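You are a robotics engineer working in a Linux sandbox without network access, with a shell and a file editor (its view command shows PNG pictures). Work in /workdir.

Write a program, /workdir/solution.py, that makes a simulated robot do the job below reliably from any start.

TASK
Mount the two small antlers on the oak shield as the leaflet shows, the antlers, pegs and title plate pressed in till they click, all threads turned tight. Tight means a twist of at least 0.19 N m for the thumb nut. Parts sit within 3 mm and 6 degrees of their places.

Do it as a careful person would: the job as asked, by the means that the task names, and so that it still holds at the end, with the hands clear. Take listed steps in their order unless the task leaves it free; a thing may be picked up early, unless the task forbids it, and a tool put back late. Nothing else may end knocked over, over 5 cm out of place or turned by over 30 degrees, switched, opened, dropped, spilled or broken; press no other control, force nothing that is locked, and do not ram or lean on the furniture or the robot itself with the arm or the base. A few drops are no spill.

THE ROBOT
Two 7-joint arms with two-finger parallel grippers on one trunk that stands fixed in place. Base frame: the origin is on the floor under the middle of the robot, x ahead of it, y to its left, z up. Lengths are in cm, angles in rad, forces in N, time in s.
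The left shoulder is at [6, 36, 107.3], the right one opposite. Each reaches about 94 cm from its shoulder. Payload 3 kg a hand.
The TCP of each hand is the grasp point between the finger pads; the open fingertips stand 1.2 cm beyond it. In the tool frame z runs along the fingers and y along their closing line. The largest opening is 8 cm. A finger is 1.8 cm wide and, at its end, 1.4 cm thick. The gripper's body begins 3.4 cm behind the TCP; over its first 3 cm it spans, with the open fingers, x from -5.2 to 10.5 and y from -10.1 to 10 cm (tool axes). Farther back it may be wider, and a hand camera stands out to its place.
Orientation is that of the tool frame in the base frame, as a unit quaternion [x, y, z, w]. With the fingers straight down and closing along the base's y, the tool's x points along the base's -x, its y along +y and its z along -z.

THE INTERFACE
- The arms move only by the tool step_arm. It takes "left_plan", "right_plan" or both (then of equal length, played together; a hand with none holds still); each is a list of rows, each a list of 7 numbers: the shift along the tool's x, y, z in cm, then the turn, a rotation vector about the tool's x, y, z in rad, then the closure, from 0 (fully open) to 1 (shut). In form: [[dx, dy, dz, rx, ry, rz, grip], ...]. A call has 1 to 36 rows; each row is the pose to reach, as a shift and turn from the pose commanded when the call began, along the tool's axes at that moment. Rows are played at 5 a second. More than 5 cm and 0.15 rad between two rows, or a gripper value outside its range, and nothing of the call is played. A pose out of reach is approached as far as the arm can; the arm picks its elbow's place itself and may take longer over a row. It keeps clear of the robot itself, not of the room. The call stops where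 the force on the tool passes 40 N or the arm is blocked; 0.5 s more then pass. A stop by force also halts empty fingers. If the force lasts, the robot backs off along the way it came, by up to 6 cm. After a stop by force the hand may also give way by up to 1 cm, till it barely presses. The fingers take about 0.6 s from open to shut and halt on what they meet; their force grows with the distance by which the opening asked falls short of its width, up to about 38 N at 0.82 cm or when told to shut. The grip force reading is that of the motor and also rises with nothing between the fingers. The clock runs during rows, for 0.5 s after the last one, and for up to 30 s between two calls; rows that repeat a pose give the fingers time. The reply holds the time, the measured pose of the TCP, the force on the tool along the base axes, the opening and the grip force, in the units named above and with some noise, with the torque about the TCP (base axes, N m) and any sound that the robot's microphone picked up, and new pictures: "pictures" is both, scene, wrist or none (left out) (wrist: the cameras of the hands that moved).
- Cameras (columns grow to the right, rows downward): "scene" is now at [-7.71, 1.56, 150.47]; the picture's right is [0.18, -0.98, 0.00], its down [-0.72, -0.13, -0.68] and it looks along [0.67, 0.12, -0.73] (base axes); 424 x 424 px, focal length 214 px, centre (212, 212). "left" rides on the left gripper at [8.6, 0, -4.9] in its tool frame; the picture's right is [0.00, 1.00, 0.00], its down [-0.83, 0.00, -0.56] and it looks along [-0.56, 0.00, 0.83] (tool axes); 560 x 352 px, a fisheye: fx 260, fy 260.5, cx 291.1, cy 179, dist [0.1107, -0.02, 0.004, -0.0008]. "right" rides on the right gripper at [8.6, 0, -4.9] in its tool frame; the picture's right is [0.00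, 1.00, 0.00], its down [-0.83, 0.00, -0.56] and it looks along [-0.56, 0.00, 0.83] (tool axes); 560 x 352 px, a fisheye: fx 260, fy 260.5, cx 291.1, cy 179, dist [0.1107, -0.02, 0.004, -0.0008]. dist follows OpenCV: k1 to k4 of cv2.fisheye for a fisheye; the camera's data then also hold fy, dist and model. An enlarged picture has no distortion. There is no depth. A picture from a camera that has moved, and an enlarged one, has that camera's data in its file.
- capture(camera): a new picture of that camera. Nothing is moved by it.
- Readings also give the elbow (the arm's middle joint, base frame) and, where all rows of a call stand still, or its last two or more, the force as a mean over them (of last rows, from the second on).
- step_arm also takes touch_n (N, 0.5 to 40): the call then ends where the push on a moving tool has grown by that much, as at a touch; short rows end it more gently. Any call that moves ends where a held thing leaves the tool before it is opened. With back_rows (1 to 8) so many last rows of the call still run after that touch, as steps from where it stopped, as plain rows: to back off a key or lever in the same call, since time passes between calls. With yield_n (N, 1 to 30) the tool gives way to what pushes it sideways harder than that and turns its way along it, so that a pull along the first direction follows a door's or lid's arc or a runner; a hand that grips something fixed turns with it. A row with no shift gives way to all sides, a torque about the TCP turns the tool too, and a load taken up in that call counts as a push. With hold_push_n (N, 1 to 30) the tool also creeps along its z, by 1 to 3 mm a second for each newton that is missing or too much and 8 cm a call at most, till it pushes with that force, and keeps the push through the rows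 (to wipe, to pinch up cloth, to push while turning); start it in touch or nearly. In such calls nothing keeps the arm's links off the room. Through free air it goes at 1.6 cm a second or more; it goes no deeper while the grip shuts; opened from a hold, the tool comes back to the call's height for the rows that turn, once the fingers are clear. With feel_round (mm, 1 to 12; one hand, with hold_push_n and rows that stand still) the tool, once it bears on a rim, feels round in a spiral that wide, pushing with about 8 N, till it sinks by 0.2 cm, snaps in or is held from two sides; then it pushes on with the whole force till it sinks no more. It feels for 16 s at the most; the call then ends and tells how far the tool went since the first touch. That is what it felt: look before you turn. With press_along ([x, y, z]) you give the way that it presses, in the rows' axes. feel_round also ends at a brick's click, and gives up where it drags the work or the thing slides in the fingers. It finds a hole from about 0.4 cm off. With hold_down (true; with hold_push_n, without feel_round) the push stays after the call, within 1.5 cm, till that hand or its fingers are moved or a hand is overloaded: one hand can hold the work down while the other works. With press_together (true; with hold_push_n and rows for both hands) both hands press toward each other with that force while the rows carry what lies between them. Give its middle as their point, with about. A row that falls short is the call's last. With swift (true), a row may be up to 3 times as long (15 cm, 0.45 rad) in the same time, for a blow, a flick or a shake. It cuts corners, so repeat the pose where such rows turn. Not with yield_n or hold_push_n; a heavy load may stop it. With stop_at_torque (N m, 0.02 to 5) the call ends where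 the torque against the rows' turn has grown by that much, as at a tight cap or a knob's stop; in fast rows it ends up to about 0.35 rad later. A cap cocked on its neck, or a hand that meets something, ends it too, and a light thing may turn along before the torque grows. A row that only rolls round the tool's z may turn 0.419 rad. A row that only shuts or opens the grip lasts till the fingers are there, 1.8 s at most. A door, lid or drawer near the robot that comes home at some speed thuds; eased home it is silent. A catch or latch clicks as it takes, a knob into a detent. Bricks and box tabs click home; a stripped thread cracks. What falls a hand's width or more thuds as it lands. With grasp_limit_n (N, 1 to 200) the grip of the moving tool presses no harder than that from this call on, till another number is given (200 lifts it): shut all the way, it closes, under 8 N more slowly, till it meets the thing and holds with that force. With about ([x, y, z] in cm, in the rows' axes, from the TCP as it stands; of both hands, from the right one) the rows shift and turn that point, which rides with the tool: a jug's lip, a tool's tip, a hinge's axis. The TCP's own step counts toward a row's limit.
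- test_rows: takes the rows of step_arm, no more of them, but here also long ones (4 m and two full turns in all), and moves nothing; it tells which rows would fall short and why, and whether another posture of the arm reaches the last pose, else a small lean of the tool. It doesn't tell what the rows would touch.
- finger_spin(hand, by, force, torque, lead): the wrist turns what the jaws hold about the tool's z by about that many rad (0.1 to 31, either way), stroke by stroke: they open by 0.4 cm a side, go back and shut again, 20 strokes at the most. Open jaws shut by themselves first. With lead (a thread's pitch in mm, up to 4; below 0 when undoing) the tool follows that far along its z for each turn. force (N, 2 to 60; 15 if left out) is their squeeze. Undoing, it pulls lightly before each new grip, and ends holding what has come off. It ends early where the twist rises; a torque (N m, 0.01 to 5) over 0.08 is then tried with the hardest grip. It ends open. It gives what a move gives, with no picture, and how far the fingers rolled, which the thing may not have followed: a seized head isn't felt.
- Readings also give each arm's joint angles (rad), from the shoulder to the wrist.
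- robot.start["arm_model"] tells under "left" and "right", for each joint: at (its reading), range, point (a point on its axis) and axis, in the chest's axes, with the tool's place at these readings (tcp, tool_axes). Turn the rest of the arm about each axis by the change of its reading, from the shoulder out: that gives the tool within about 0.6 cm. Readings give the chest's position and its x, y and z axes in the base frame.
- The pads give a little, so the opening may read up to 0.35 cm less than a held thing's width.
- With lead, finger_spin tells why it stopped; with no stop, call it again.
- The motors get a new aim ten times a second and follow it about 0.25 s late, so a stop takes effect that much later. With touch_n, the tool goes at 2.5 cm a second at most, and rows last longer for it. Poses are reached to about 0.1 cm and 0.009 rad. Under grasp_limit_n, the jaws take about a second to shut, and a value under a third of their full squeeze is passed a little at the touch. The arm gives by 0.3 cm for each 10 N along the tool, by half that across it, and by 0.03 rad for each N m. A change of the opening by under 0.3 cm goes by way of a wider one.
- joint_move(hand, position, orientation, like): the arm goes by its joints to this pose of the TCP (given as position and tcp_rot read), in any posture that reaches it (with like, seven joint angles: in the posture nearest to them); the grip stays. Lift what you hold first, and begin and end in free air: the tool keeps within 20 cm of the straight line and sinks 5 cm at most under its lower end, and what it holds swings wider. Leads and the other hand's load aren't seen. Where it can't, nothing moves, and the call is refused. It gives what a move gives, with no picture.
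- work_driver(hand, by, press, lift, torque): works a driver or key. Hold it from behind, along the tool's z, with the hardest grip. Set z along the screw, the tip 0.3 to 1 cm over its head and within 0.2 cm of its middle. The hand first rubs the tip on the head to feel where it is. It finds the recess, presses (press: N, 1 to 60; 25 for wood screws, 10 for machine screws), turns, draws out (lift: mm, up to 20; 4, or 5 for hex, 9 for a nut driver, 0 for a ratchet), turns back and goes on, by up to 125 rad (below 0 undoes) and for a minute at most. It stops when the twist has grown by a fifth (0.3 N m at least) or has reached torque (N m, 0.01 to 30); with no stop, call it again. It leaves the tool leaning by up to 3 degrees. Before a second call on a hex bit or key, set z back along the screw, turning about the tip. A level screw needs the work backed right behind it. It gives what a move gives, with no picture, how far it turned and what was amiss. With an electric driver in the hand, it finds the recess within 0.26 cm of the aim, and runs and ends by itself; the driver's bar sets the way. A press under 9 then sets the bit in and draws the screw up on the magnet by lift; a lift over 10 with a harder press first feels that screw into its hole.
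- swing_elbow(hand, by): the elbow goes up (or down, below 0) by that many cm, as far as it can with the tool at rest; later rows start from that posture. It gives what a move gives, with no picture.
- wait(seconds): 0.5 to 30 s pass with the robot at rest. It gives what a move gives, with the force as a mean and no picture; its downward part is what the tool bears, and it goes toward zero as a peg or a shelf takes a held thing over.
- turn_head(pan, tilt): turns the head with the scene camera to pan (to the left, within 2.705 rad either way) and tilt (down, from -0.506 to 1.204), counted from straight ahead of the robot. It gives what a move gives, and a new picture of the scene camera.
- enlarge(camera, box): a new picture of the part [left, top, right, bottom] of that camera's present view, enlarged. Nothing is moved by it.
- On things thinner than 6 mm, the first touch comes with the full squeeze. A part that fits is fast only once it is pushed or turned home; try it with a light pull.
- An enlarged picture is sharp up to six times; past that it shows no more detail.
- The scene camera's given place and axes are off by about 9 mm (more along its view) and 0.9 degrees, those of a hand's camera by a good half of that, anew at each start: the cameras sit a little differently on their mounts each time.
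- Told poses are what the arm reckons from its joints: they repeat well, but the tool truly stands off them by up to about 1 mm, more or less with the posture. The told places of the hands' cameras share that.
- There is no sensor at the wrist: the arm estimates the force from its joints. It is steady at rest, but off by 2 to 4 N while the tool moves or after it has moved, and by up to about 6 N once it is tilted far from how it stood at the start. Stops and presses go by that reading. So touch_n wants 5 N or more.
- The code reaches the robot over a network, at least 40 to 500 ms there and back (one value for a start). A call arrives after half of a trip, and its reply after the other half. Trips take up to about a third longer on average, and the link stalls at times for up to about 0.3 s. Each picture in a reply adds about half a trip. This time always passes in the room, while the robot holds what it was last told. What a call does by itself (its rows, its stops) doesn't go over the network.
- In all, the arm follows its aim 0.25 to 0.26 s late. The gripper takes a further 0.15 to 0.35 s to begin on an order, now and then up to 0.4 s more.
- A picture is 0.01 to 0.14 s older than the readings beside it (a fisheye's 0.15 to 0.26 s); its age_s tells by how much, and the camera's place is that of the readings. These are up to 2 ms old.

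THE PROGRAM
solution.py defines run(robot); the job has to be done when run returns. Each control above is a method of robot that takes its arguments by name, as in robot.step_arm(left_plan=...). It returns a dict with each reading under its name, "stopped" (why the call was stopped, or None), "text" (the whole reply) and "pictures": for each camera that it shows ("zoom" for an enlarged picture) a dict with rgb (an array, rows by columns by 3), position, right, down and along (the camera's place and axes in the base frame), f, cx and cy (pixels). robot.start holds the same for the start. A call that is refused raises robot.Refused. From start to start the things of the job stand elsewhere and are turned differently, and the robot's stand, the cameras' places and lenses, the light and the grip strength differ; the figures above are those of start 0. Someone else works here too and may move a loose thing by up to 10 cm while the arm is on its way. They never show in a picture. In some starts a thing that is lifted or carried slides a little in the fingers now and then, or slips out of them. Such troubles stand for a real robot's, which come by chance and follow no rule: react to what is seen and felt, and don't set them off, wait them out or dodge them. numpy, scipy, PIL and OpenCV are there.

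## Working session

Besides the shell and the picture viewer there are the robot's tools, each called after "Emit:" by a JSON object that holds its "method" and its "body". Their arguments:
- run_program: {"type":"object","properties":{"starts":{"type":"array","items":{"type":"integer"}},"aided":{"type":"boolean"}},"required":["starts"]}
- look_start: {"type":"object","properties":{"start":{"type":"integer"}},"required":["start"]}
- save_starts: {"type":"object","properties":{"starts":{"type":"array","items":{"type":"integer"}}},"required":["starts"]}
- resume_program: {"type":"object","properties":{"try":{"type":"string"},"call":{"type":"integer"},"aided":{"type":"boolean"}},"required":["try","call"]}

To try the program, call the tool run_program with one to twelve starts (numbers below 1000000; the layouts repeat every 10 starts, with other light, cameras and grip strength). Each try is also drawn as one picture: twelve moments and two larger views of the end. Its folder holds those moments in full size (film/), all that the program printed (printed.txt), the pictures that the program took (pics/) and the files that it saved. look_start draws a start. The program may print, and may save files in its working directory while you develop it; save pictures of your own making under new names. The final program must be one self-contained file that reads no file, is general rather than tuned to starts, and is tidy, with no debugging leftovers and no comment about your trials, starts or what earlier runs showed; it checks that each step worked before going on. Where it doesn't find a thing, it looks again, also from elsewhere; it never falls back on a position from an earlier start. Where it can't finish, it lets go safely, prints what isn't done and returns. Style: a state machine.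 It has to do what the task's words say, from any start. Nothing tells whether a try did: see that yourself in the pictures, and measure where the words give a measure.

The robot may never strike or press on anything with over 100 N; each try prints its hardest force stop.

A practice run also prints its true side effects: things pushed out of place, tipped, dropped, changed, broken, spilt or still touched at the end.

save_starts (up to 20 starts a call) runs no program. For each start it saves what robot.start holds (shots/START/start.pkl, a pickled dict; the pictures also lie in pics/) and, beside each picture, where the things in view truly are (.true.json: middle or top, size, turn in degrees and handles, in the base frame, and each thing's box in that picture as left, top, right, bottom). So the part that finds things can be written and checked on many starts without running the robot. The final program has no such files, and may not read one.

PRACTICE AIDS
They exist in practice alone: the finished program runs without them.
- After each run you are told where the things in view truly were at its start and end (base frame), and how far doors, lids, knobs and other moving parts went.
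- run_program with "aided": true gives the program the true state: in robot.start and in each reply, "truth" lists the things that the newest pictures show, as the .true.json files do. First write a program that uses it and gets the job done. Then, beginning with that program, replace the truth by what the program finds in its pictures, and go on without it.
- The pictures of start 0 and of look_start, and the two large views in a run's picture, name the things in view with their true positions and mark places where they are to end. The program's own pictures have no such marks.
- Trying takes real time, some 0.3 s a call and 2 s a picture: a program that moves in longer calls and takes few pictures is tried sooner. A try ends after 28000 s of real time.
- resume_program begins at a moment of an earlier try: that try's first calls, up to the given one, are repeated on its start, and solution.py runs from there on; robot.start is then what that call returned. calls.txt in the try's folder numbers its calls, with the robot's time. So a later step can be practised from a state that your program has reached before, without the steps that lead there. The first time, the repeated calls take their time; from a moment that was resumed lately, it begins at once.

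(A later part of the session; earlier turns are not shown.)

View /workdir/runs/040_start65/film.png

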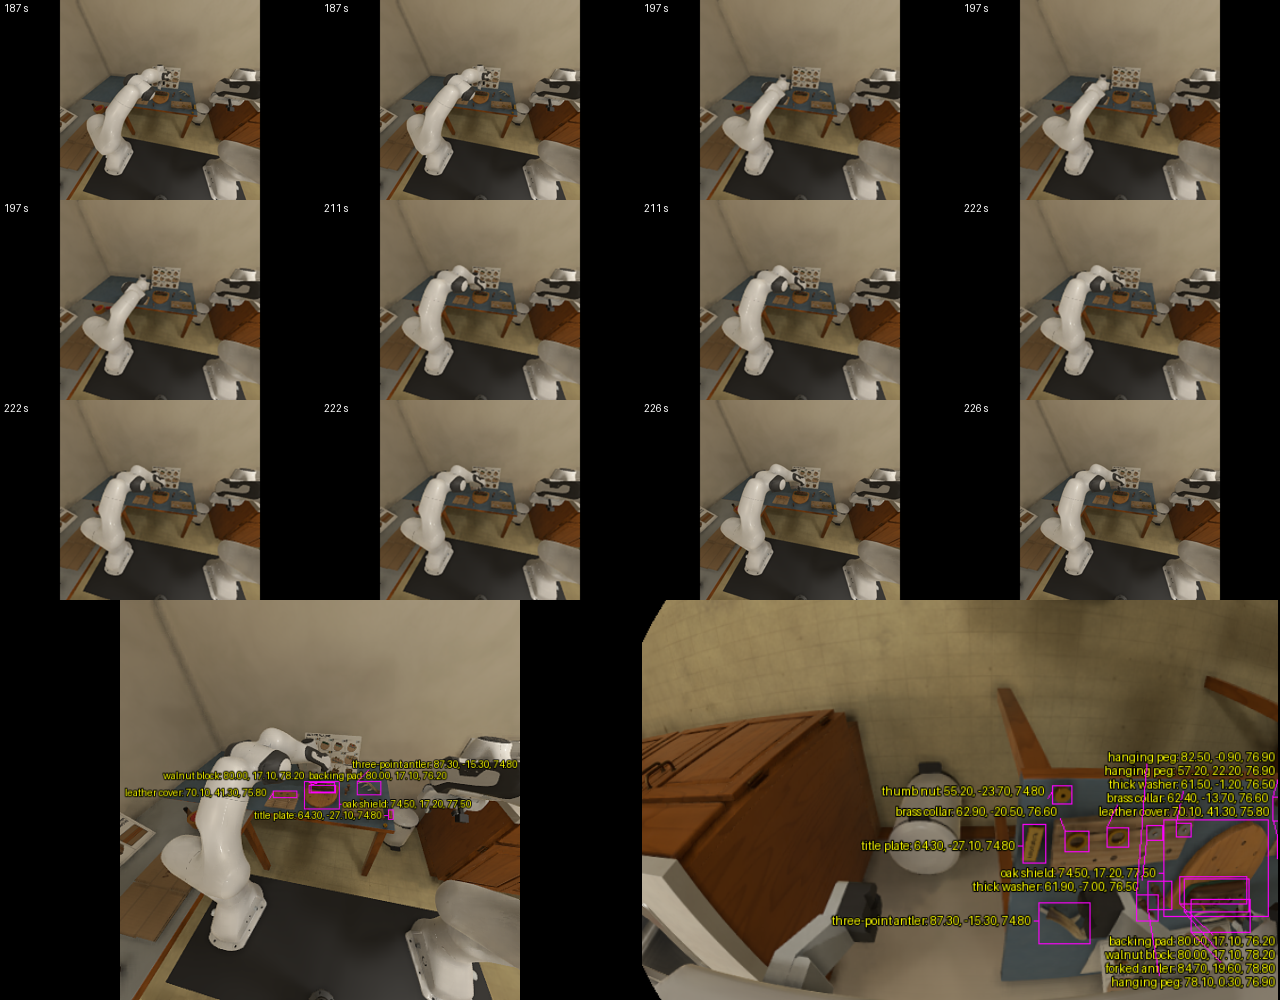

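```bash
cd /workdir; ls runs/040_start65/pics | head -20; cat dev/lg.py; cat dev/dbg.py
```

```text
111_left.json
111_left.png
113_left.json
113_left.png
115_left.json
115_left.png
117_left.json
117_left.png
122_left.json
122_left.png
126_left.json
126_left.png
133_left.json
133_left.png
135_left.json
135_left.png
"""load a debug log"""
from off import *
def getlog(run):
    log=pickle.load(open(f'/workdir/runs/{run}/log.pkl','rb')); S=pickle.load(open(f'/workdir/runs/{run}/snap.pkl','rb')); cams={'left':Camera(),'right':Camera()}
    if S:
        for h,c in zip(cams,S[min(S)]['cams']): cams[h].fix,cams[h].table,cams[h].rise=(*c,0.0)[:3]
    def view(e):
        p=dict(e['pic']); p['rgb']=cv2.imdecode(p['rgb'],1); v=View(p,cams[e['hand']],e['width'],[(SHAPES[k],T) for k,T in e.get('load',[])]); v.e=e; return v
    return log,S,cams,view
if __name__=='__main__':
    log,S,cams,view=getlog(sys.argv[1]); rs=[(int(x),int(y)) for x,y in zip(sys.argv[2].split(','),sys.argv[3].split(','))]; cols=int(sys.argv[4]) if len(sys.argv)>4 else 3; z=float(sys.argv[5]) if len(sys.argv)>5 else 1
    ims=[]
    for e in log:
        if any(a<=e['n']<=b for a,b in rs):
            v=view(e); v.load=(); last={}
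            for f in e['fits']:
                if f[0] not in last or f[3]>last[f[0]][3] : last[f[0]]=f
            im=draw(v,[(SHAPES[k],f[2]) for k,f in last.items()],zoom=z)
            cv2.putText(im,f"{e['n']} {e['tag']}",(4,16),0,.55,(255,255,0),1); ims.append(im)
    while len(ims)%cols: ims.append(0*ims[0])
    cv2.imwrite('/workdir/pics/a.png',np.vstack([np.hstack(ims[i:i+cols]) for i in range(0,len(ims),cols)])[...,::-1])


# ---- debugging
import pickle, time, traceback
np.set_printoptions(precision=2,suppress=True,linewidth=200)
LOG=[]; OUT=[]; JL=[]; DBG={'tag':'','job':None}
KIND={'oak shield':'shield','backing pad':'pad','walnut block':'block','leather cover':'cover','thick washer':'washer','brass collar':'collar','thumb nut':'nut','title plate':'plate','hanging peg':'peg','forked antler':'forked antler','three-point antler':'three-point antler'}
_print=print
def note(*a): OUT.append(f"{DBG['R'].n:4d} "+' '.join(str(x) for x in a))
def print(*a): note('PRINT',*a); _print(DBG['R'].n,DBG['tag'],*[str(x)[:110] for x in a])
class Spy:
    def __init__(s,r): s.r=r; s.start=r.start; s.Refused=r.Refused; s.n=0; s.truth=r.start.get('truth'); s.last=r.start
    def __getattr__(s,name):
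        f=getattr(s.r,name)
        def g(**k):
            j=DBG['job']
            r=f(**k); s.n+=1; s.last=r
            if r.get('truth'): s.truth=r['truth']
            for c,p in (r.get('pictures') or {}).items():
                h=k.get('camera',c); arm=[a for a in j.bench.arms if a.side==h][0]
                q=dict(p); q['rgb']=cv2.imencode('.png',p['rgb'])[1]
                LOG.append(dict(n=s.n,cam=c,hand=h,pic=q,truth=r.get('truth'),tag=DBG['tag'],width=arm.width,fits=[],load=[(arm.load.kind,inv(arm.grasp))] if arm.load else []))
            if name in('step_arm','finger_spin','joint_move','swing_elbow'):
                hh=k.get('hand') or ('left' if 'left_plan' in k else 'right'); JL.append(f"{s.n} {DBG['tag']} {name} {hh[0]} {np.array(r[hh+'_joint angles'])} {np.array(r[hh+'_position'])}")
                h=k.get('hand') or ('left' if 'left_plan' in k else 'right'); o={a:b for a,b in k.items() if not a.endswith('_plan') and a not in('hand','press_along')}
                extra=[l for l in r['text'].split('\n') if not l.startswith(('left_','right_','chest','head','time','left joints','right joints','taken'))]
                if o or extra: note('   ',h[0],o,np.array(r[h+'_position']),'w',r[h+'_width'],'F',np.array(r[h+'_contact_force']),'Tz',r[h+'_ft_torque'][2],' | '.join(extra).replace('the commanded pose','cp').replace('the force on the tool changed by as much as was asked; cp now lies on the row\'s line, as far along as the tool got','TOUCH')[:230])
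            return r
        return g
def snapshot(j):
    b=j.bench
    return dict(things=[(t.kind,t.pose,t.known,t.seat,t.legible) for t in b.things],table=b.table,cams=[(a.camera.fix,a.camera.table,a.camera.rise) for a in b.arms],steps=len(j.steps))
SNAP={}
def _wrap_state(name):
    f=getattr(Job,name)
    def g(self,*a,**k):
        DBG['tag']=(self.steps[0][0][:6] if self.steps else 'end')+'.'+name; t=time.time()
        if name=='choose': SNAP[DBG['R'].n]=snapshot(self)
        note('==',DBG['tag'],'tries',self.tries,'t',DBG['R'].last.get('time'))
        r=f(self,*a,**k)
        if name=='survey': note('   cams',[(x.camera.fix[:3,3],np.degrees(rotvec(x.camera.fix[:3,:3])),round(x.camera.rise,2)) for x in self.bench.arms],'unknown',[t.kind for t in self.bench.things if not t.known])
        if name=='choose' and r==self.pick or name=='go_on':
            p=self.plan; note('   plan',p.arm.side,round(p.cost,1),'w',round(p.width,2),'at',self.thing.pose[:3,3],'G',p.grasp[:3,3],p.grasp[:3,2],'HAND' if p.then else '','spot',None if p.spot is None else p.spot[:3,3],round(time.time()-t,1),'s')
        return r
    g.__name__=name; setattr(Job,name,g)
for _n in 'survey choose draw drag pick hand_over go_on set_down insert push_home release check screw done recover finish'.split(): _wrap_state(_n)
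_fit=fit
def fit(shape,T,views,span,sigma,*a,**k):
    f=_fit(shape,T,views,span,sigma,*a,**k); kind=[n for n,s in SHAPES.items() if s is shape][0]
    if len(views)==1 and LOG and not DBG['tag'].endswith('survey'):
        LOG[-1]['fits'].append((kind,T,f.pose,f.match,f.seen)); LOG[-1]['fix']=views[0].camera.fix
        c=apply(f.pose,shape.middle if kind!='shield' else [0,.77,3.5]); tr=[t for t in (LOG[-1]['truth'] or []) if KIND.get(t['name'])==kind]; e=''
        if tr and 'antler' not in kind:
            t=min(tr,key=lambda t:norm(np.array(t['centre'])-c)); e=f"err {c-t['centre']} tilt {np.degrees(tilt_of(f.pose)):.1f}/{t['tilt']}"
        note('      fit',kind,f'm{f.match:.2f} s{f.seen:.2f} d',apply(f.pose,shape.middle)-apply(T,shape.middle),np.degrees(rotvec(f.pose[:3,:3]@T[:3,:3].T)).round(1),e)
    elif len(views)>1: note('      multi',kind,f'm{f.match:.2f} s{f.seen:.2f}',f.pose[:3,3],f.pose[2,:3],round(np.degrees(yaw_of(f.pose))))
    return f
def run(robot):
    R=DBG['R']=Spy(robot); j=DBG['job']=Job(R); t=time.time()
    try:
        if RESUME:
            s=pickle.loads(RESUME); b=j.bench; b.table=s['table']; j.steps=[t for t in j.steps if not ONLY or t[0][:3] in ONLY]; j.steps=j.steps[len(j.steps)-s['steps']:]; j.surveyed=True
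            for th,(k,p,kn,se,le) in zip(b.things,s['things']): th.pose,th.known,th.seat,th.legible=p,kn,se,le
            for a,(fx,tb,ri) in zip(b.arms,s['cams']): a.camera.fix,a.camera.table,a.camera.rise=fx,tb,ri; a.aim_jaws(a.width)
            R.n=s['n']; j.survey=j.choose
        if ONLY: j.steps=[s for s in j.steps if s[0][:3] in ONLY]
        if STOP_AT:
            ch=j.choose
            def choose(): return None if j.steps and j.steps[0][0]==STOP_AT else ch()
            j.choose=choose
        j.run()
    except Exception: note(traceback.format_exc()); _print(traceback.format_exc()[-900:])
    finally:
        open('joints.txt','w').write('\n'.join(JL)+'\n'); open('trace.txt','w').write('\n'.join(OUT)+'\n'); pickle.dump(LOG,open('log.pkl','wb')); pickle.dump(SNAP,open('snap.pkl','wb')); _print('real',round(time.time()-t),'pics',len(LOG))
```

```bash
cd /workdir/dev; python3 lg.py 040_start65 95 110 3 1
```

```text
(no output)
```

View /workdir/pics/a.png

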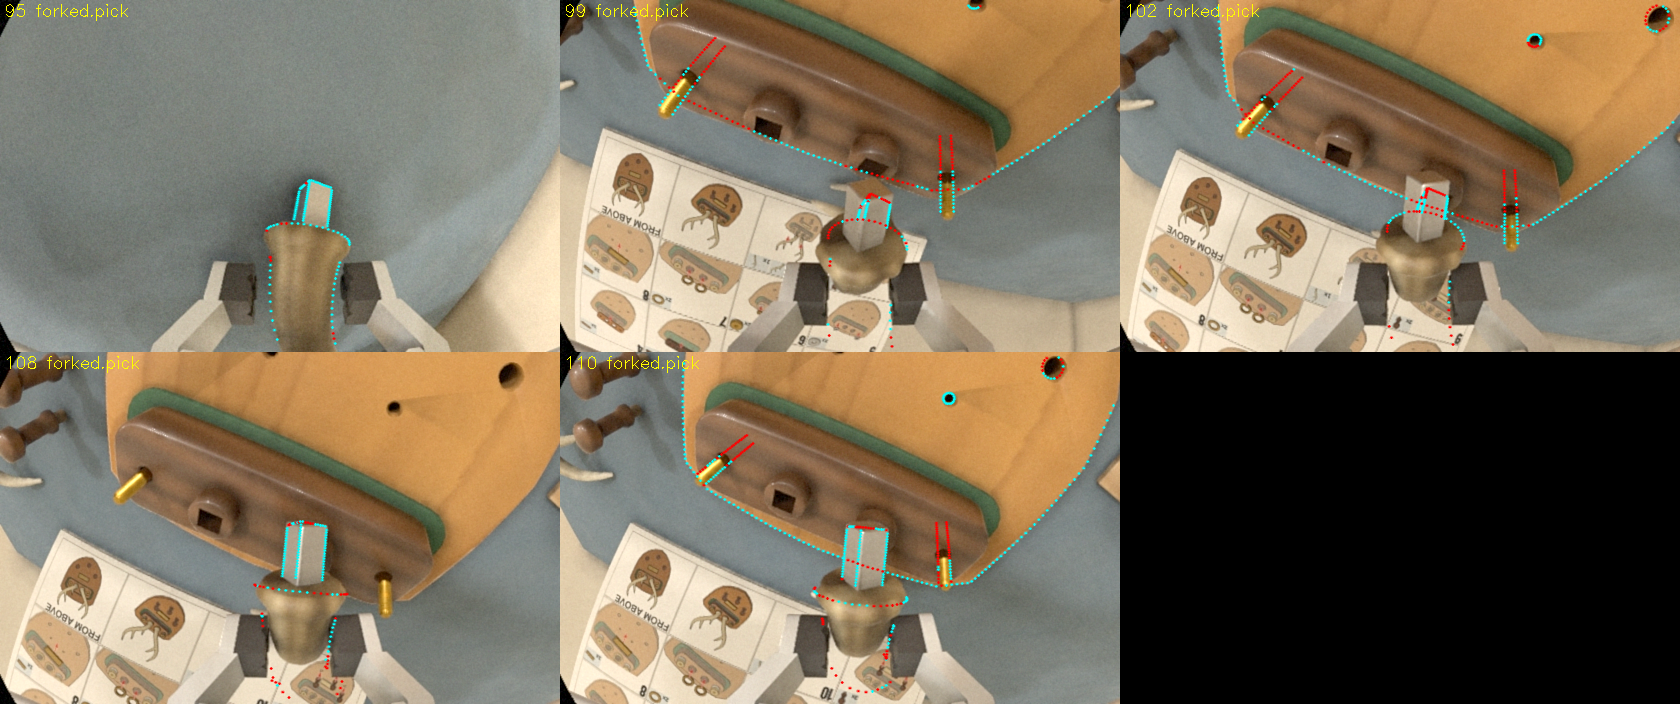

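```bash
cd /workdir; sed -n 1,400p runs/040_start65/calls.txt | tail -32 | cut -c1-200; for r in runs/03[1-9]_* runs/040*; do n=$(grep -c "'by': 30.0" $r/trace.txt); echo -n "$r:$n "; done; echo; grep -B2 -A3 "'by': 30.0" runs/039*/trace.txt runs/038*/trace.txt runs/037*/trace.txt | cut -c1-220 | head -60
```

```text
79 171.0 s step_arm
80 172.0 s step_arm
81 173.5 s step_arm
82 180.0 s step_arm
83 180.9 s step_arm
84 181.0 s capture
85 181.3 s capture
86 182.9 s step_arm
87 184.5 s step_arm
88 186.8 s step_arm
89 186.9 s capture
90 190.8 s step_arm
91 190.8 s capture
92 193.9 s step_arm
93 194.0 s capture
94 196.6 s step_arm
95 196.7 s capture
96 198.0 s step_arm
97 199.8 s swing_elbow
98 204.7 s step_arm
99 204.7 s capture
100 210.8 s step_arm
101 211.8 s step_arm
102 211.9 s capture
103 217.3 s step_arm
104 218.2 s step_arm
105 219.2 s step_arm
106 220.2 s step_arm
107 222.2 s step_arm
108 222.2 s capture
109 226.2 s step_arm
110 226.2 s capture
runs/031_start35:0 runs/031_start36:0 runs/031_start37:0 runs/031_start38:0 runs/031_start39:0 runs/032_start50:0 runs/032_start51:0 runs/032_start52:0 runs/032_start53:0 runs/033_start51:1 runs/034_start36:0 runs/034_start37:0 runs/034_start39:1 runs/035_start54:21 runs/035_start55:7 runs/035_start56:8 runs/035_start57:17 runs/036_start61:8 runs/036_start62:6 runs/036_start65:1 runs/036_start68:5 runs/037_start65:1 runs/038_start65:7 runs/039_start65:1 runs/040_start65:1 
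runs/039_start65/trace.txt-  97     l {'touch_n': 8} [86.82 47.71 77.04] w 3.26 F [-0.4 -1.5  1.4] Tz 0.15 
runs/039_start65/trace.txt-  98     l {'grasp_limit_n': 200} [86.85 47.73 77.09] w 2.38 F [-1.7 -0.8  4. ] Tz 0.16 
runs/039_start65/trace.txt:  99     l {'by': 30.0} [86.88 47.72 77.09] w 2.38 F [-1.3 -1.   2.3] Tz 0.1 left hand out of reach, approached as far as the arm can: row 1
runs/039_start65/trace.txt- 100     l {} [86.21 44.95 86.65] w 0.0 F [-0.2 -3.7 -1.8] Tz 0.14 stopped in row 8 (left hand): the held thing left the tool; cp is now the measured one
--
runs/038_start65/trace.txt-  97     l {'touch_n': 8} [86.86 47.72 77.  ] w 3.26 F [ 0.3 -2.2  2. ] Tz 0.19 
runs/038_start65/trace.txt-  98     l {'grasp_limit_n': 200} [86.88 47.72 77.05] w 2.39 F [ 0.6 -0.6  4.3] Tz 0.15 
runs/038_start65/trace.txt:  99     l {'by': 30.0} [86.88 47.73 77.06] w 2.39 F [-0.9 -1.1  1.9] Tz 0.11 left hand out of reach, approached as far as the arm can: row 1
runs/038_start65/trace.txt- 101       fit forked antler m0.89 s0.75 d [-0.1   0.11 -0.23] [-1.1  1.   1.4] 
runs/038_start65/trace.txt- 101       fit shield m0.82 s0.65 d [-0.11 -0.03  0.03] [ 0.2 -0.1  0.4] 
runs/038_start65/trace.txt- 106     l {'touch_n': 5} [80.95 19.77 84.22] w 2.39 F [-2.  -0.5  1. ] Tz 0.36 stopped in row 7 (left hand): TOUCH
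--
runs/038_start65/trace.txt- 193    plan right 8.0 w 0.96 at [64.14 -9.1  89.46] G [ 0.04  0.24 -1.19] [0.03 0.1  0.99] HAND spot [64.39  7.58 89.15] 6.2 s
runs/038_start65/trace.txt- 193 == forked.hand_over tries 6 t None
runs/038_start65/trace.txt: 194     l {'by': 30.0} [58.6   3.19 96.93] w 3.71 F [-1.4  4.6 -0.4] Tz 0.06 left hand out of reach, approached as far as the arm can: row 1
runs/038_start65/trace.txt- 196     l {'position': [41.99, 35.97, 103.25], 'orientation': [-0.0019999860001469983, 0.9999930000734992, 0.0009999930000734992, -0.0029999790002204975], 'like': [0.0, -0.3, 0.0, 2.5, 0.0, 0.
runs/038_start65/trace.txt- 198       fit forked antler m0.82 s0.52 d [-0.04  0.04  0.03] [-0.2 -0.3  0.4] 
runs/038_start65/trace.txt- 198       fit forked antler m0.83 s0.59 d [-0.03  0.08  0.04] [-0.4 -0.6  0.3] 
--
runs/038_start65/trace.txt- 262    plan right 2.3 w 1.94 at [67.56 -5.54 93.09] G [-2.42  2.48  4.51] [ 0.66  0.63 -0.4 ]  spot [ 75.5 -17.3  75.4] 7.4 s
runs/038_start65/trace.txt- 262 == forked.set_down tries 11 t None
runs/038_start65/trace.txt: 263     l {'by': 30.0} [58.72  6.23 95.82] w 3.69 F [-2.6  6.   0.3] Tz 0.27 left hand out of reach, approached as far as the arm can: row 1
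runs/038_start65/trace.txt- 266     l {'position': [42.09, 36.05, 103.18], 'orientation': [0.0039999480010139785, 0.9999870002534945, 0.002999961000760484, 0.0009999870002534946], 'like': [0.0, -0.3, 0.0, 2.5, 0.0, 0.8, 
runs/038_start65/trace.txt- 269       fit forked antler m0.76 s0.91 d [ 0.01 -0.07 -0.19] [-3.6  1.3 -1.9] 
runs/038_start65/trace.txt- 269       fit forked antler m0.84 s0.92 d [-0.   -0.05 -0.19] [-3.3  1.6 -1.9] 
--
runs/038_start65/trace.txt- 305       fit forked antler m0.56 s0.80 d [-0.12  0.16 -0.05] [ 0.6 -0.3 -1. ] 
runs/038_start65/trace.txt- 305    plan left 1.0 w 2.18 at [67.7   8.57 87.14] G [-0.39  0.44  2.35] [-0.5   0.21 -0.84]  spot None 4.6 s
runs/038_start65/trace.txt: 306     r {'by': 30.0} [ 61.24  -4.39 100.1 ] w 3.26 F [-2.8  0.6  1.3] Tz -0.03 right hand out of reach, approached as far as the arm can: row 1
runs/038_start65/trace.txt- 311       fit forked antler m0.84 s0.75 d [-0.03 -0.02 -0.05] [ 0.6  0.8 -0.4] 
runs/038_start65/trace.txt- 311       fit forked antler m0.85 s0.73 d [-0.12 -0.15  0.16] [ 2.2 -0.3 -0.3] 
runs/038_start65/trace.txt- 311       fit forked antler m0.84 s0.75 d [-0.03 -0.02 -0.05] [ 0.6  0.8 -0.4] 
--
runs/038_start65/trace.txt- 323       fit forked antler m0.40 s0.72 d [-0.15  0.14 -0.31] [-2.6  2.7  2.1] 
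runs/038_start65/trace.txt- 323       fit forked antler m0.55 s0.95 d [0.37 0.13 0.39] [ 2.7 -3.4 -1.5] 
runs/038_start65/trace.txt: 324     l {'by': 30.0} [81.37 19.45 85.31] w 2.29 F [ 0.4 -1.8 -0.3] Tz 0.34 left hand out of reach, approached as far as the arm can: row 1
runs/038_start65/trace.txt- 329       fit forked antler m0.83 s0.80 d [-0.07 -0.03  0.1 ] [-1.1  0.8  1. ] 
runs/038_start65/trace.txt- 329       fit forked antler m0.87 s0.73 d [ 0.03  0.07 -0.11] [-0.  -0.4  1.4] 
runs/038_start65/trace.txt- 329       fit forked antler m0.83 s0.80 d [-0.07 -0.03  0.1 ] [-1.1  0.8  1. ] 
--
runs/038_start65/trace.txt- 329       fit forked antler m0.31 s0.72 d [ 0.07 -0.19  0.14] [0.2 1.8 2.9] 
runs/038_start65/trace.txt- 329       fit forked antler m0.50 s0.99 d [-0.04  0.12 -0.16] [2.5 1.8 2.6] 
runs/038_start65/trace.txt: 330     r {'by': 30.0} [ 42.08 -36.06 103.66] w 3.26 F [0.3 0.8 1.2] Tz -0.04 right hand out of reach, approached as far as the arm can: row 1
runs/038_start65/trace.txt- 332     r {'touch_n': 8} [ 64.39 -11.48  92.39] w 3.06 F [-0.6 -0.4  2.3] Tz 0.01 
runs/038_start65/trace.txt- 333     r {'touch_n': 8} [63.29 -9.52 90.91] w 3.08 F [-1.5  0.1 -0.7] Tz -0.01 stopped in row 8 (right hand): TOUCH
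runs/038_start65/trace.txt- 334     r {'touch_n': 8} [63.18 -9.28 90.78] w 3.09 F [ 1.4 -1.3  0.3] Tz 0.16 
--
runs/038_start65/trace.txt- 339    plan right 3.1 w 2.0 at [66.75 -6.28 88.74] G [-1.85  1.79  4.14] [ 0.85  0.46 -0.25]  spot [ 75.5 -17.3  75.4] 4.7 s
runs/038_start65/trace.txt- 339 == forked.set_down tries 15 t None
runs/038_start65/trace.txt: 340     l {'by': 30.0} [60.67  4.71 97.37] w 3.68 F [-2.   5.9  1.2] Tz 0.28 left hand out of reach, approached as far as the arm can: row 1
runs/038_start65/trace.txt- 344       fit forked antler m0.87 s0.33 d [-0.06 -0.06 -0.07] [-1.1  2.4  0.4] 
runs/038_start65/trace.txt- 344       fit forked antler m0.88 s0.33 d [-0.07 -0.07 -0.05] [-1.   2.6  0.5] 
runs/038_start65/trace.txt- 344       fit forked antler m0.87 s0.33 d [-0.06 -0.06 -0.07] [-1.1  2.4  0.4] 
--
runs/037_start65/trace.txt-  96     l {'touch_n': 8} [86.81 47.74 77.09] w 3.26 F [-0.5 -1.8  1.3] Tz 0.13 
runs/037_start65/trace.txt-  97     l {'grasp_limit_n': 200} [86.85 47.73 77.26] w 2.41 F [-1.5 -1.8  4. ] Tz 0.2 
runs/037_start65/trace.txt:  98     l {'by': 30.0} [86.89 47.71 77.26] w 2.41 F [ 0.2 -1.7  4.2] Tz 0.27 left hand out of reach, approached as far as the arm can: row 1
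runs/037_start65/trace.txt- 100       fit forked antler m0.86 s0.78 d [-0.09  0.14 -0.16] [-1.5  0.6  1.7] 
runs/037_start65/trace.txt- 100       fit forked antler m0.87 s0.76 d [-0.18  0.22 -0.16] [-1.3  0.8  2.7] 
runs/037_start65/trace.txt- 100       fit forked antler m0.86 s0.78 d [-0.09  0.14 -0.16] [-1.5  0.6  1.7] 
```

```bash
cd /workdir; cat dev/s6_bench.py
```

```text
# ---------------------------------------------------------------- the bench

KIT = ['shield', 'board', 'block', 'forked antler', 'three-point antler', 'pad', 'cover', 'tray', 'plate',
       'collar', 'collar', 'nut', 'nut', 'washer', 'washer', 'peg', 'peg', 'peg']     # large things first
GOOD = 0.62         # the share of a thing's edges that must agree with a picture


class Trouble(Exception):
    """A step did not go as it should."""


class Thing:
    def __init__(self, kind):
        self.kind, self.shape = kind, SHAPES[kind]
        self.pose = None            # where it was last seen
        self.known = False          # whether it is taken to be there still
        self.seat = None            # its pose on the shield, once it is mounted
        self.legible = 0.0          # how many good views say that it is not half a turn round from its pose

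    @property
    def middle(self):
        return apply(self.pose, self.shape.middle)

    def read(self, view):
        """Turns its pose half round if its face says so, and tells whether it did."""
        if self.kind not in READERS or not view.faces(self.pose):
            return False
        self.legible += READERS[self.kind](view, self.pose)
        if self.legible >= 0:
            return False
        self.pose, self.legible = self.pose @ flat(0, 0, 0, np.pi), -self.legible
        return True


class Bench:
    """The arms, and what is known of the things on the table."""

    def __init__(self, robot):
        self.arms = [Arm(robot, side, robot.start) for side in ('left', 'right')]
        self.things = [Thing(kind) for kind in KIT]
        self.shield, self.board = self.things[:2]
        self.table = AREA
        self.shunned = []           # hand poses in which something went wrong with the present part

    def covers(self, *but):
        but = [*but, *(arm.load for arm in self.arms)]
        return [(thing.shape, thing.pose) for thing in self.things if thing.known and thing not in but]

    def room(self, *but, floor=0.0):
        return Room(self.covers(*but), self.table[1, 0], floor, self.shunned)

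    def airspace(self):
        """The room for long moves, which stay over anything that may have been put in the way unseen."""
        return self.room(floor=6.0 if self.shield.known else 15.0)

    def mounted(self):
        return [thing for thing in self.things if thing.seat is not None]

    def loose(self):
        return [thing for thing in self.things if thing.seat is None and thing.kind in PARTS]

    def put(self, thing, T):
        sunk = TABLE - np.percentile(apply(T, thing.shape.body)[:, 2], 3)
        thing.pose, thing.known = shifted(T, max(sunk, 0) * UP), True
        for part in self.mounted() if thing is self.shield else ():
            part.pose = T @ part.seat

    # moving

    def lifts(self, arm, room, hands):
        """How far the hand with its load has to rise from each of some poses to be well clear."""
        lifts = room.hand_lifts(arm, hands, np.full(len(hands), min(arm.width, 8.0)), 3.0, (1.6,))[0]
        if arm.load:
            held = apply(inv(arm.grasp), arm.load.shape.body)
            lifts = np.maximum(lifts, room.lift(np.array([apply(T, held) for T in hands]), 2.0))
        return lifts + 1.5

    def travel(self, arm, goal):
        """Brings the hand over all that stands in the way to the pose goal, with the other hand out of the way."""
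        for other in self.arms:
            if other is not arm:
                self.park(other)
        if arm.twisted or not self.cruise(arm, goal):
            self.cruise(arm, hand_pose(arm.shoulder + [54.0, -14.0 * arm.sign, -4.0], 0.0))
            arm.untwist()
            self.cruise(arm, goal)

    def cruise(self, arm, goal):
        """Brings the hand to the pose goal by way of the airspace, and tells whether it got there."""
        if gap(arm.pose, goal)[0] > 6:
            arm.limber_up()
        way = np.array([arm.pose] + arm.way([goal], 2.0))
        lifts = self.lifts(arm, self.airspace() if norm((goal - arm.pose)[:2, 3]) > 4 else self.room(), way)
        height = (way[:, 2, 3] + lifts).max()
        corners = [shifted(T, max(height - T[2, 3], 0) * UP) for T in (arm.pose, goal)] if lifts.max() > 0 else []
        stops = [T for T, end in zip(corners, (arm.pose, goal)) if gap(T, end)[0] > 0.1]
        stopped = arm.go(*stops, goal, pace=3.0 if arm.load else 4.5)['stopped']
        if stopped:
            raise Trouble(stopped)
        if gap(arm.pose, goal)[0] > 0.3 or gap(arm.pose, goal)[1] > 0.03:
            arm.settle(goal)
        return gap(arm.pose, goal)[0] < 1.0 and gap(arm.pose, goal)[1] < 0.1

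    def park(self, arm):
        home = hand_pose(arm.shoulder + [36.0, 0.0, -4.0], 0.0)
        if gap(arm.pose, home)[0] > 3:
            self.cruise(arm, home)
        if arm.twisted:
            arm.untwist()

    def peer(self, arm, point, distance, yaw, lean=0.0):
        """A picture of the point from that far off, the hand turned to yaw and leaning as much as its reach asks."""
        side, room = np.cross(unit((point - arm.shoulder) * [1, 1, 0]), UP), self.airspace()
        for turn, more in product((0.0, 0.4, -0.4), (0.0, 0.15, 0.3, 0.45, 0.6)):
            T = hand_pose((0, 0, 0), yaw + turn, min(lean + more, 0.7) * side)
            T = shifted(T, point - apply(T @ MOUNT, [0, 0, distance]))
            T = shifted(T, max(self.lifts(arm, room, T[None]).item(), 0) * UP)
            if arm.strain(T) < 2.5:
                if not arm.load:
                    arm.aim_jaws(8.0)
                self.travel(arm, T)
                return [arm.look()]
        return []

    def circle_round(self, arm, point, distance, turns):
        """Pictures of a point from several sides, each taken when it is asked for."""
        for turn in turns:
            yield from self.peer(arm, point, distance, arm.bearing(point, -UP) + turn)

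    # seeing

    def match(self, thing, T, views, span, sigma, step=0.2, pivot=None):
        riders = self.mounted() if thing is self.shield else []
        covers = self.covers(thing, *riders)
        covers += [finger for arm in self.arms if arm.load is thing for finger in fingers(arm.pose, arm.width)]
        return fit(thing.shape, T, views, span, sigma, pivot, covers, step, [(part.shape, part.seat) for part in riders])

    def locate(self, thing, view, least=GOOD):
        """Measures anew where a thing lies that is about where it was; tells whether the view shows it."""
        shield = thing is self.shield
        turn = 0.0 if not thing.shape.turns and tilt_of(thing.pose) < 0.3 else 0.05 + 0.3 / thing.shape.radius
        tilt = 0.004 if shield else 0.04 if 'antler' in thing.kind else 0.015
        sigma = [0.5, 0.5, 0.04, tilt, tilt, turn]
        best = self.match(thing, thing.pose, [view], [0.3, 0.3, 0, 0, 0, 0.2 * turn], sigma)
        if best.match < 0.7:
            wide = self.match(thing, thing.pose, [view], [1.6, 1.6, 0, 0, 0, 1.5 * turn], sigma)
            best = wide if wide.match > best.match + 0.05 else best
        if best.match < (0.48 if shield else least) or best.seen < 0.2:
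            return False
        self.put(thing, lying(best.pose, TABLE) if shield else best.pose)
        return True

    def best_views(self, thing, T, views):
        points, covers = apply(T, spread(thing.shape.body, 20)), self.covers(thing)
        return sorted(views, key=lambda view: -view.shows(points, covers).mean() * view.scale(T[:3, 3]))[:4]

    def accept(self, thing, T, views):
        self.put(thing, T if thing.kind in PARTS else lying(T, TABLE))
        thing.legible = 0.0
        for view in self.best_views(thing, T, views):
            thing.read(view)

    def find(self, thing, views, box):
        """Looks for a thing that lies as usual within the box; tells whether the views show it."""
        shape, shield, found = thing.shape, thing is self.shield, []
        if thing.kind == 'tray':
            guesses = [(0.5, flat(*sheet.pose[:2, 3], TABLE, yaw_of(sheet.pose)) @ flat(0, y, 0))
                       for sheet in self.things if sheet.kind in ('pad', 'cover') and sheet.known for y in (-4.5, 4.5)]
        else:
            scan = Scan(views, box, shape, self.covers(thing, *(self.mounted() if shield else ())))
            guesses = scan.guesses(shape.ups[0], 4, (0, 1.6) if thing.kind in ('pad', 'cover') else (0,))
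        if shield:
            guesses += [(score, shifted(thing.pose, apply(T, shape.middle) - thing.middle)) for score, T in guesses[:3]]
        for score, T in guesses:
            some, reach = self.best_views(thing, T, views), 2.4 if shield else 0.8
            best = self.match(thing, T, some, [reach, reach, 0, 0, 0, 0.12 * (shape.turns > 0)],
                              [1, 1, 0.05, 0.01, 0.01, 0.2], 0.25)
            if thing.kind == 'plate' or 'antler' in thing.kind:
                free = self.match(thing, best.pose, some, [0.6, 0.6, 0.9, 0, 0, 0], [1, 1, 0.6, 0.1, 0.1, 0.2], 0.25)
                best = free if free.match > best.match + 0.03 else best
            if best.match > (0.48 if shield else GOOD) and best.seen > 0.3:
                found.append((score + best.match, best.pose))
        if found:
            self.accept(thing, max(found, key=lambda entry: entry[0])[1], views)
        return bool(found)

    def make_out(self, thing, T, views):
        """How sure one can be of a part that lies in any way about the place of T, and its likeliest pose."""
        def judged(pose, rise):
            best = self.match(thing, pose, views, [0.5, 0.5, rise, 0, 0, 0.6 / shape.radius],
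                              [0.5, 0.5, 0.5, 0.15, 0.15, 0.3], 0.25)
            best = self.match(thing, best.pose, views, [0] * 6, [0.5, 0.5, 0.5, 0.2, 0.2, 0.2], 0.15)
            rests = [self.match(thing, rest, views, [0] * 6, [0.5, 0.5, 0.5, 0.01, 0.01, 0.2], 0.15)
                     for rest in shape.levelled(best.pose)]
            return [(self.sureness(thing, one, scan) + 0.04 * (one is not best), one.pose) for one in [best] + rests]

        shape, views = thing.shape, self.best_views(thing, T, views)
        box = apply(T, shape.middle)[:2] + (shape.radius + 2.5) * np.array([[-1], [1]])
        scan = Scan(views, box, shape, self.covers(thing), 0.12 + 0.02 * shape.radius)
        starts = [T] + [pose for up in shape.ups for _, pose in scan.guesses(up, 3)]
        found = [entry for pose in starts + scan.climb(starts, 5) for entry in judged(pose, 0.25)]
        T = max(found, key=lambda entry: entry[0])[1]
        if tilt_of(T) > 2.3 and shape.turns:
            righted = T @ flat(*shape.middle) @ twist([0, 0, 0, np.pi, 0, 0]) @ flat(*-shape.middle)
            found += [(sure + 0.02, pose) for sure, pose in judged(righted, 1.2)]
        return max(found, key=lambda entry: entry[0])

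    def sureness(self, thing, one, scan):
        """How well a fit agrees with edges and colours, less if it floats, doubles its twin or lacks its lettering."""
        T, body = one.pose, apply(one.pose, spread(thing.shape.body, 150))
        shown = sum(sight.share for sight in one.sights) / len(scan.views)
        afloat = (body[:, 2] - relief(scan.covers, body[:, :2], 0.2)).min()
        twin = any(shape is thing.shape and shape.apart(T, pose) < 1.0 for shape, pose in scan.covers)
        blank = [0.6 - max(lettering(view, T)) for view in scan.views if thing.kind == 'plate' and view.faces(T)]
        return (one.match * min(1.0, 0.45 + shown) + 0.5 * scan.agreement(T[None])[0]
                - 0.15 * np.clip(afloat - 0.3, 0, 2) - twin - max(min(blank, default=0.0), 0.0))

    def leads(self, thing, views, box):
        """What the views show of a part that may lie in any way within the box: (sureness, pose), the best first."""
        shape, places = thing.shape, [] if thing.pose is None else [thing.pose]
        scan = Scan(views, box, shape, self.covers(thing))
        for _, T in sorted((guess for up in shape.ups for guess in scan.guesses(up, 5)), key=lambda guess: -guess[0]):
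            if len(places) < 6 and all(norm(apply(T, shape.middle) - apply(other, shape.middle)) > 2.5 for other in places):
                places.append(T)
        if shape.colour == self.shield.shape.colour:
            fits = [self.match(thing, T, self.best_views(thing, T, views), [6, 6, 0, 0, 0, 0.2], [2, 2, 0.5, 0.1, 0.1, 0.3], 0.3)
                    for T in (self.shield.pose @ flat(0, -2, FACE, yaw) for yaw in np.arange(8) * np.pi / 8)]
            places += [one.pose for one in sorted(fits, key=lambda one: -one.match)[:2]]
        return sorted((self.make_out(thing, T, views) for T in places), key=lambda lead: -lead[0])

    def track_down(self, thing, views, box):
        """Takes a close look at the likeliest places of a part, and tells whether it is at one of them."""
        for sure, T in self.leads(thing, views, box)[:3]:
            middle = apply(T, thing.shape.middle)
            close = list(self.circle_round(self.nearest_arm(middle), middle, 14 + thing.shape.radius,
                                           (1.0, -1.0, 2.8) if sure > 0.6 else ()))
            for view in close:
                self.recheck(view, middle)
            if close:
                sure, T = self.make_out(thing, T, close)
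            if sure > 0.92:
                self.accept(thing, T, close or views)
                return True
        return False

    def sweep(self, arm, turn=0.0):
        """Pictures of the arm's side of the table: a row from the near edge, then a row from farther out."""
        ys = arm.shoulder[1] + np.array([-22.0, 0.0, 22.0] if arm.sign > 0 else [40.0, 18.0])
        spots = [((71.0, y, TABLE), 36.0, turn, 0.0) for y in ys]
        spots += [((77.0, y, TABLE), 34.0, turn + np.pi, 0.5) for y in ys[::-1]]
        return [view for point, *rest in spots for view in self.peer(arm, np.array(point), *rest)]

    def sight(self, thing, views):
        """Finds a large flat thing in the view that shows it best; views disagree till their camera is checked."""
        fits = [self.match(thing, T, [view], [1.0, 1.0, 1.2, 0, 0, 0.1], [1, 1, 1, 0.02, 0.02, 0.2], 0.3)
                for view in views for _, T in Scan([view], AREA, thing.shape).guesses(UP, 3)]
        fits = [f for f in fits if f.seen > 0.6 and f.match > GOOD]
        if not fits:
            raise Trouble(f'no {thing.kind} is to be seen')
        self.put(thing, lying(max(fits, key=lambda f: f.match + 0.3 * f.seen).pose, TABLE))

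    def adjust(self, arm, thing, views):
        """Finds how the arm's camera sits by looking at a flat thing from all round; gives the new views."""
        close = list(self.circle_round(arm, thing.middle, 20.0, (-2.3, -0.8, 0.7, 2.2)))
        for reach, lift in ((3.0, 2.0), (1.0, 0.5), (0.3, 0.0), (0.0, 0.0)):
            fits = [self.match(thing, thing.pose, [view], [reach, reach, lift, 0, 0, 0.015 * reach],
                               [1, 1, 1, 0.02, 0.02, 0.05], 0.3) for view in views + close]
            fits = [f for f in fits if f.seen > 0.5 and f.match > 0.5]
            if len(fits) < 4:
                raise Trouble(f'the {thing.kind} shows too badly to check the camera by')
            thing.pose = calibrate(arm.camera, [f.sights[0] for f in fits], thing.pose, not lift)
        if np.median([gap(f.pose, thing.pose)[0] for f in fits[-3:]]) > 0.2:
            raise Trouble(f'the pictures of the {thing.kind} disagree')
        return close

    def survey(self, turn):
        """Sets up both cameras and finds all that can be seen."""
        views = []
        for thing in self.things:
            thing.known = False
        for arm, mark in zip(self.arms, (self.shield, self.board)):
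            own = self.sweep(arm, turn)
            learn_table(arm.camera, own)
            self.sight(mark, own)
            views += own + self.adjust(arm, mark, own)
        self.table = find_table(views)
        for thing in self.things[2:]:
            self.find(thing, views, self.table + [[-1], [1]])

    def nearest_arm(self, point):
        return min(self.arms, key=lambda arm: norm(arm.shoulder - point) - 8 * arm.sign)

    def search(self, thing):
        """Looks for a missing thing: round where it was last seen, then all over the table, twice."""
        thing.known, bounds = False, self.table + [[-1], [1]]
        find = self.find if thing is self.shield else self.track_down
        if thing.pose is not None:
            point = np.r_[np.clip(thing.middle[:2], *(self.table + [[4], [-4]])), TABLE + 1]
            views = list(self.circle_round(self.nearest_arm(point), point, 25.0, (2.0, 0.0, -2.0)))
            if views and find(thing, views, np.clip(point[:2] + [[-24], [24]], *bounds)):
                return True
        return any(find(thing, [view for arm in self.arms for view in self.sweep(arm, turn)], bounds) for turn in (0.0, 1.3))

    def study(self, thing):
        """Looks at a part from several sides till it is clear which way round it lies, if that matters and shows."""
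        if thing.kind in READERS and tilt_of(thing.pose) < 1.0:
            views = self.circle_round(self.nearest_arm(thing.middle), thing.middle, 19.0, (0.0, 1.4, -1.4, 2.5, -2.5))
            while thing.legible < 3.0 and (view := next(views, None)):
                if self.locate(thing, view):
                    thing.read(view)

    def recheck(self, view, point, but=None):
        """Marks as missing the loose things about the point that the view should show but does not."""
        for thing in self.loose():
            if thing.known and thing is not but and norm(thing.middle - point) < 12 + thing.shape.radius:
                still = self.match(thing, thing.pose, [view], [0.4, 0.4, 0, 0, 0, 0], [0.5, 0.5, 0.1, 0.02, 0.02, 0.05])
                thing.known = still.match > 0.35 or still.seen < 0.85
```

```bash
cd /workdir/dev; cat off.py; cat t38.py | head -40; sed -n 1,328p s3_vision.py | grep -n "^def \|^class \|    def "
```

```text
"""offline helpers"""
import sys,pickle,glob,os
sys.path.insert(0,'/workdir/dev')
import numpy as np
np.set_printoptions(precision=3,suppress=True,linewidth=170)
for f in sorted(glob.glob('/workdir/dev/s[1-8]*_*.py')): exec(compile(open(f).read(),f,'exec'))
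from mont import mont
def bright(im): 
    im=im.astype(np.float32); return (255*np.clip(im/np.percentile(im,99.7),0,1)**0.75).astype(np.uint8)
def draw(view,items,crop=None,zoom=1,covers=()):
    im=bright(view.rgb); im=cv2.resize(im,None,fx=zoom,fy=zoom,interpolation=cv2.INTER_CUBIC); U=[]
    for shape,T in items:
        sg=Sight(view,shape,T,covers); sg.place(T,T); uv,n=sg.uv,sg.normal; U.append(uv)
        if not len(uv): continue
        off,tr=view.find_edges(uv,n,2.5)
        for u,o,t in zip(uv,off,tr): cv2.circle(im,tuple(int(a) for a in np.round(((u+.5)*zoom-.5)*4)),3,(0,255,255) if t>.5 and abs(o)<1.5 else (255,0,0),-1,cv2.LINE_AA,2)
    if crop and sum(map(len,U)):
        U=np.vstack(U)*zoom; c=(U.min(0)+U.max(0))/2; h=(U.max(0)-U.min(0)).max()*0.6
        im=im[max(0,int(c[1]-h)):int(c[1]+h),max(0,int(c[0]-h)):int(c[0]+h)]
    return im

KIND={'oak shield':'shield','backing pad':'pad','walnut block':'block','leather cover':'cover','thick washer':'washer','brass collar':'collar','thumb nut':'nut','title plate':'plate','hanging peg':'peg','drilled parts board':'board','forked antler':'forked antler','three-point antler':'three-point antler'}
def true_pose(t):
    k=KIND[t['name']]; y=np.radians(t['yaw']); c=t['centre']
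    if k=='shield': return flat(c[0],c[1],74,y)@flat(0,-.77,0)
    if 'antler' in k:
        if t['tilt']>20:
            return flat(c[0]-(4.475 if k[0]=='f' else 4.45),c[1]+(6.35 if k[0]=='f' else -6.32),74,y)@frame((0,0,1.67),rot(y=-0.288*(-1 if k[0]=='f' else 1))@rot(x=-0.779))
        return None
    return flat(c[0],c[1],c[2]-t['size'][2]/2 if k!='board' else 74,y)
def load(run):
    log=pickle.load(open(f'/workdir/runs/{run}/log.pkl','rb')); cams={'left':Camera(),'right':Camera()}
    V=[]; truth={}
    for e in log:
        if e['hand'] not in cams: continue
        v=View(e['pic'],cams[e['hand']],e.get('width') or 8.0); v.hand=e['hand']; v.tag=e['tag']; v.truth=e.get('truth'); V.append(v)
        for t in e.get('truth') or []:
            if t['name'] in KIND: truth[(t['name'],round(t['centre'][0]),round(t['centre'][1]))]=t
    return V,cams,list(truth.values())
def poses(tr):
    P=[(KIND[t['name']],true_pose(t)) for t in tr if 'board' not in t['name']]
    w=max([T[:2,3] for n,T in P if n=='washer'],key=lambda p:p[1]); c=min([T[:2,3] for n,T in P if n=='collar'],key=lambda p:p[1])
    y=np.arctan2(*(c-w)[::-1]); P.append(('board',flat(*w,74,y)@flat(9.95,2.8,0)))
    a=[T for n,T in P if n=='pad'][0]; b=[T for n,T in P if n=='cover'][0]
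    P.append(('tray',flat(*(a[:2,3]+b[:2,3])/2,74,yaw_of(a))@flat(0,-.17,0)))
    return P
from ds import *
for run,i,d,b,th,far,near in cases(sys.argv[1].split(',')):
    if (int(run[-2:]),i) not in [(43,3),(43,6),(45,5),(43,7),(43,9),(45,0),(49,0),(46,4),(46,7),(49,2),(49,5)]: continue
    T=GT[run,i]; kind=d['kind']; b.things=b.things[:len(d['snap']['things'])]
    for k,part in PARTS.items():
        if k==kind: break
        if k in('pad','block'): continue
        for seat in part.seats:
            t=Thing(k); t.seat=shifted(seat,-THREAD*UP) if k=='nut' else seat; t.pose=b.shield.pose@t.seat; t.known=True
            if not t.shape.hides(t.pose,apply(T,th.shape.body),np.array([70,20,400.]),0.0).any(): b.things.append(t)
    seat=b.shield.pose@PARTS[kind].seats[0]; out=[]; held=None; t=time.time(); p0=T[:3,3]
    for step in range(6):
        p=plan_part(b.arms,b.room(th),b.table,kind,T,seat,held); held=None
        if not p:
            try: t1=time.time(); arm,h,sh=plan_drag(b.arms,b.room(th),b.table,kind,T)
            except Trouble: out.append('NONE <<<<'); break
            out.append(f"drag {arm.side[0]} lean {np.arccos(-h[2,2]):.2f} {sh[:2].round(1)} {time.time()-t1:.0f}s"); T=shifted(T,sh); continue
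        out.append(f"{p.arm.side[0]}{'H' if p.then else 'S' if p.spot is None else 'R'}{p.cost:.0f}")
        if p.spot is None: break
        T=p.spot
        if p.then: held=(p.then.arm,Grasps([p.then.grasp],[p.then.width],[0]))
    print(run[-2:],i,kind[:4],p0.round(0),d['true']['tilt'],'%.0fs'%(time.time()-t),*out,flush=True)
21:def make_finger():
30:def make_seams():
42:def fingers(tool, width):
46:class Camera:
49:    def __init__(self):
55:class View:
58:    def __init__(self, picture, camera, width, load=()):
73:    def pose(self):
77:    def tool(self):
80:    def project(self, points, pose=None):
83:    def scale(self, point):
87:    def faces(self, T):
91:    def within(self, uv, margin=3):
94:    def pick(self, image, uv):
98:    def hand(self):
101:    def shows(self, points, covers=(), margin=0.1):
108:    def skyline(self, covers):
121:    def tint(self):
124:    def likeness(self, colour):
130:    def slopes(self, blur):
140:    def find_edges(self, uv, normal, reach):
160:def lens(v, f, centre, dist):
170:class Sight:
173:    def __init__(self, view, shape, T, covers, offset=np.eye(4)):
179:    def place(self, T, pivot):
194:def moved(T, pivot, x):
198:def search(sights, T, pivot, span, step):
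219:class Fit:
222:    def __init__(self, pose, sights):
230:def refine(sights, T, pivot, sigma, prior, reach):
253:def fit(shape, T, views, span, sigma, pivot=None, covers=(), step=0.2, riders=()):
260:    def sighted(pose):
275:def calibrate(camera, sights, T, close_up):
283:    def misses(x):
299:def lettering(view, T):
308:def read_lettering(view, T):
313:def read_grain(view, T):
```

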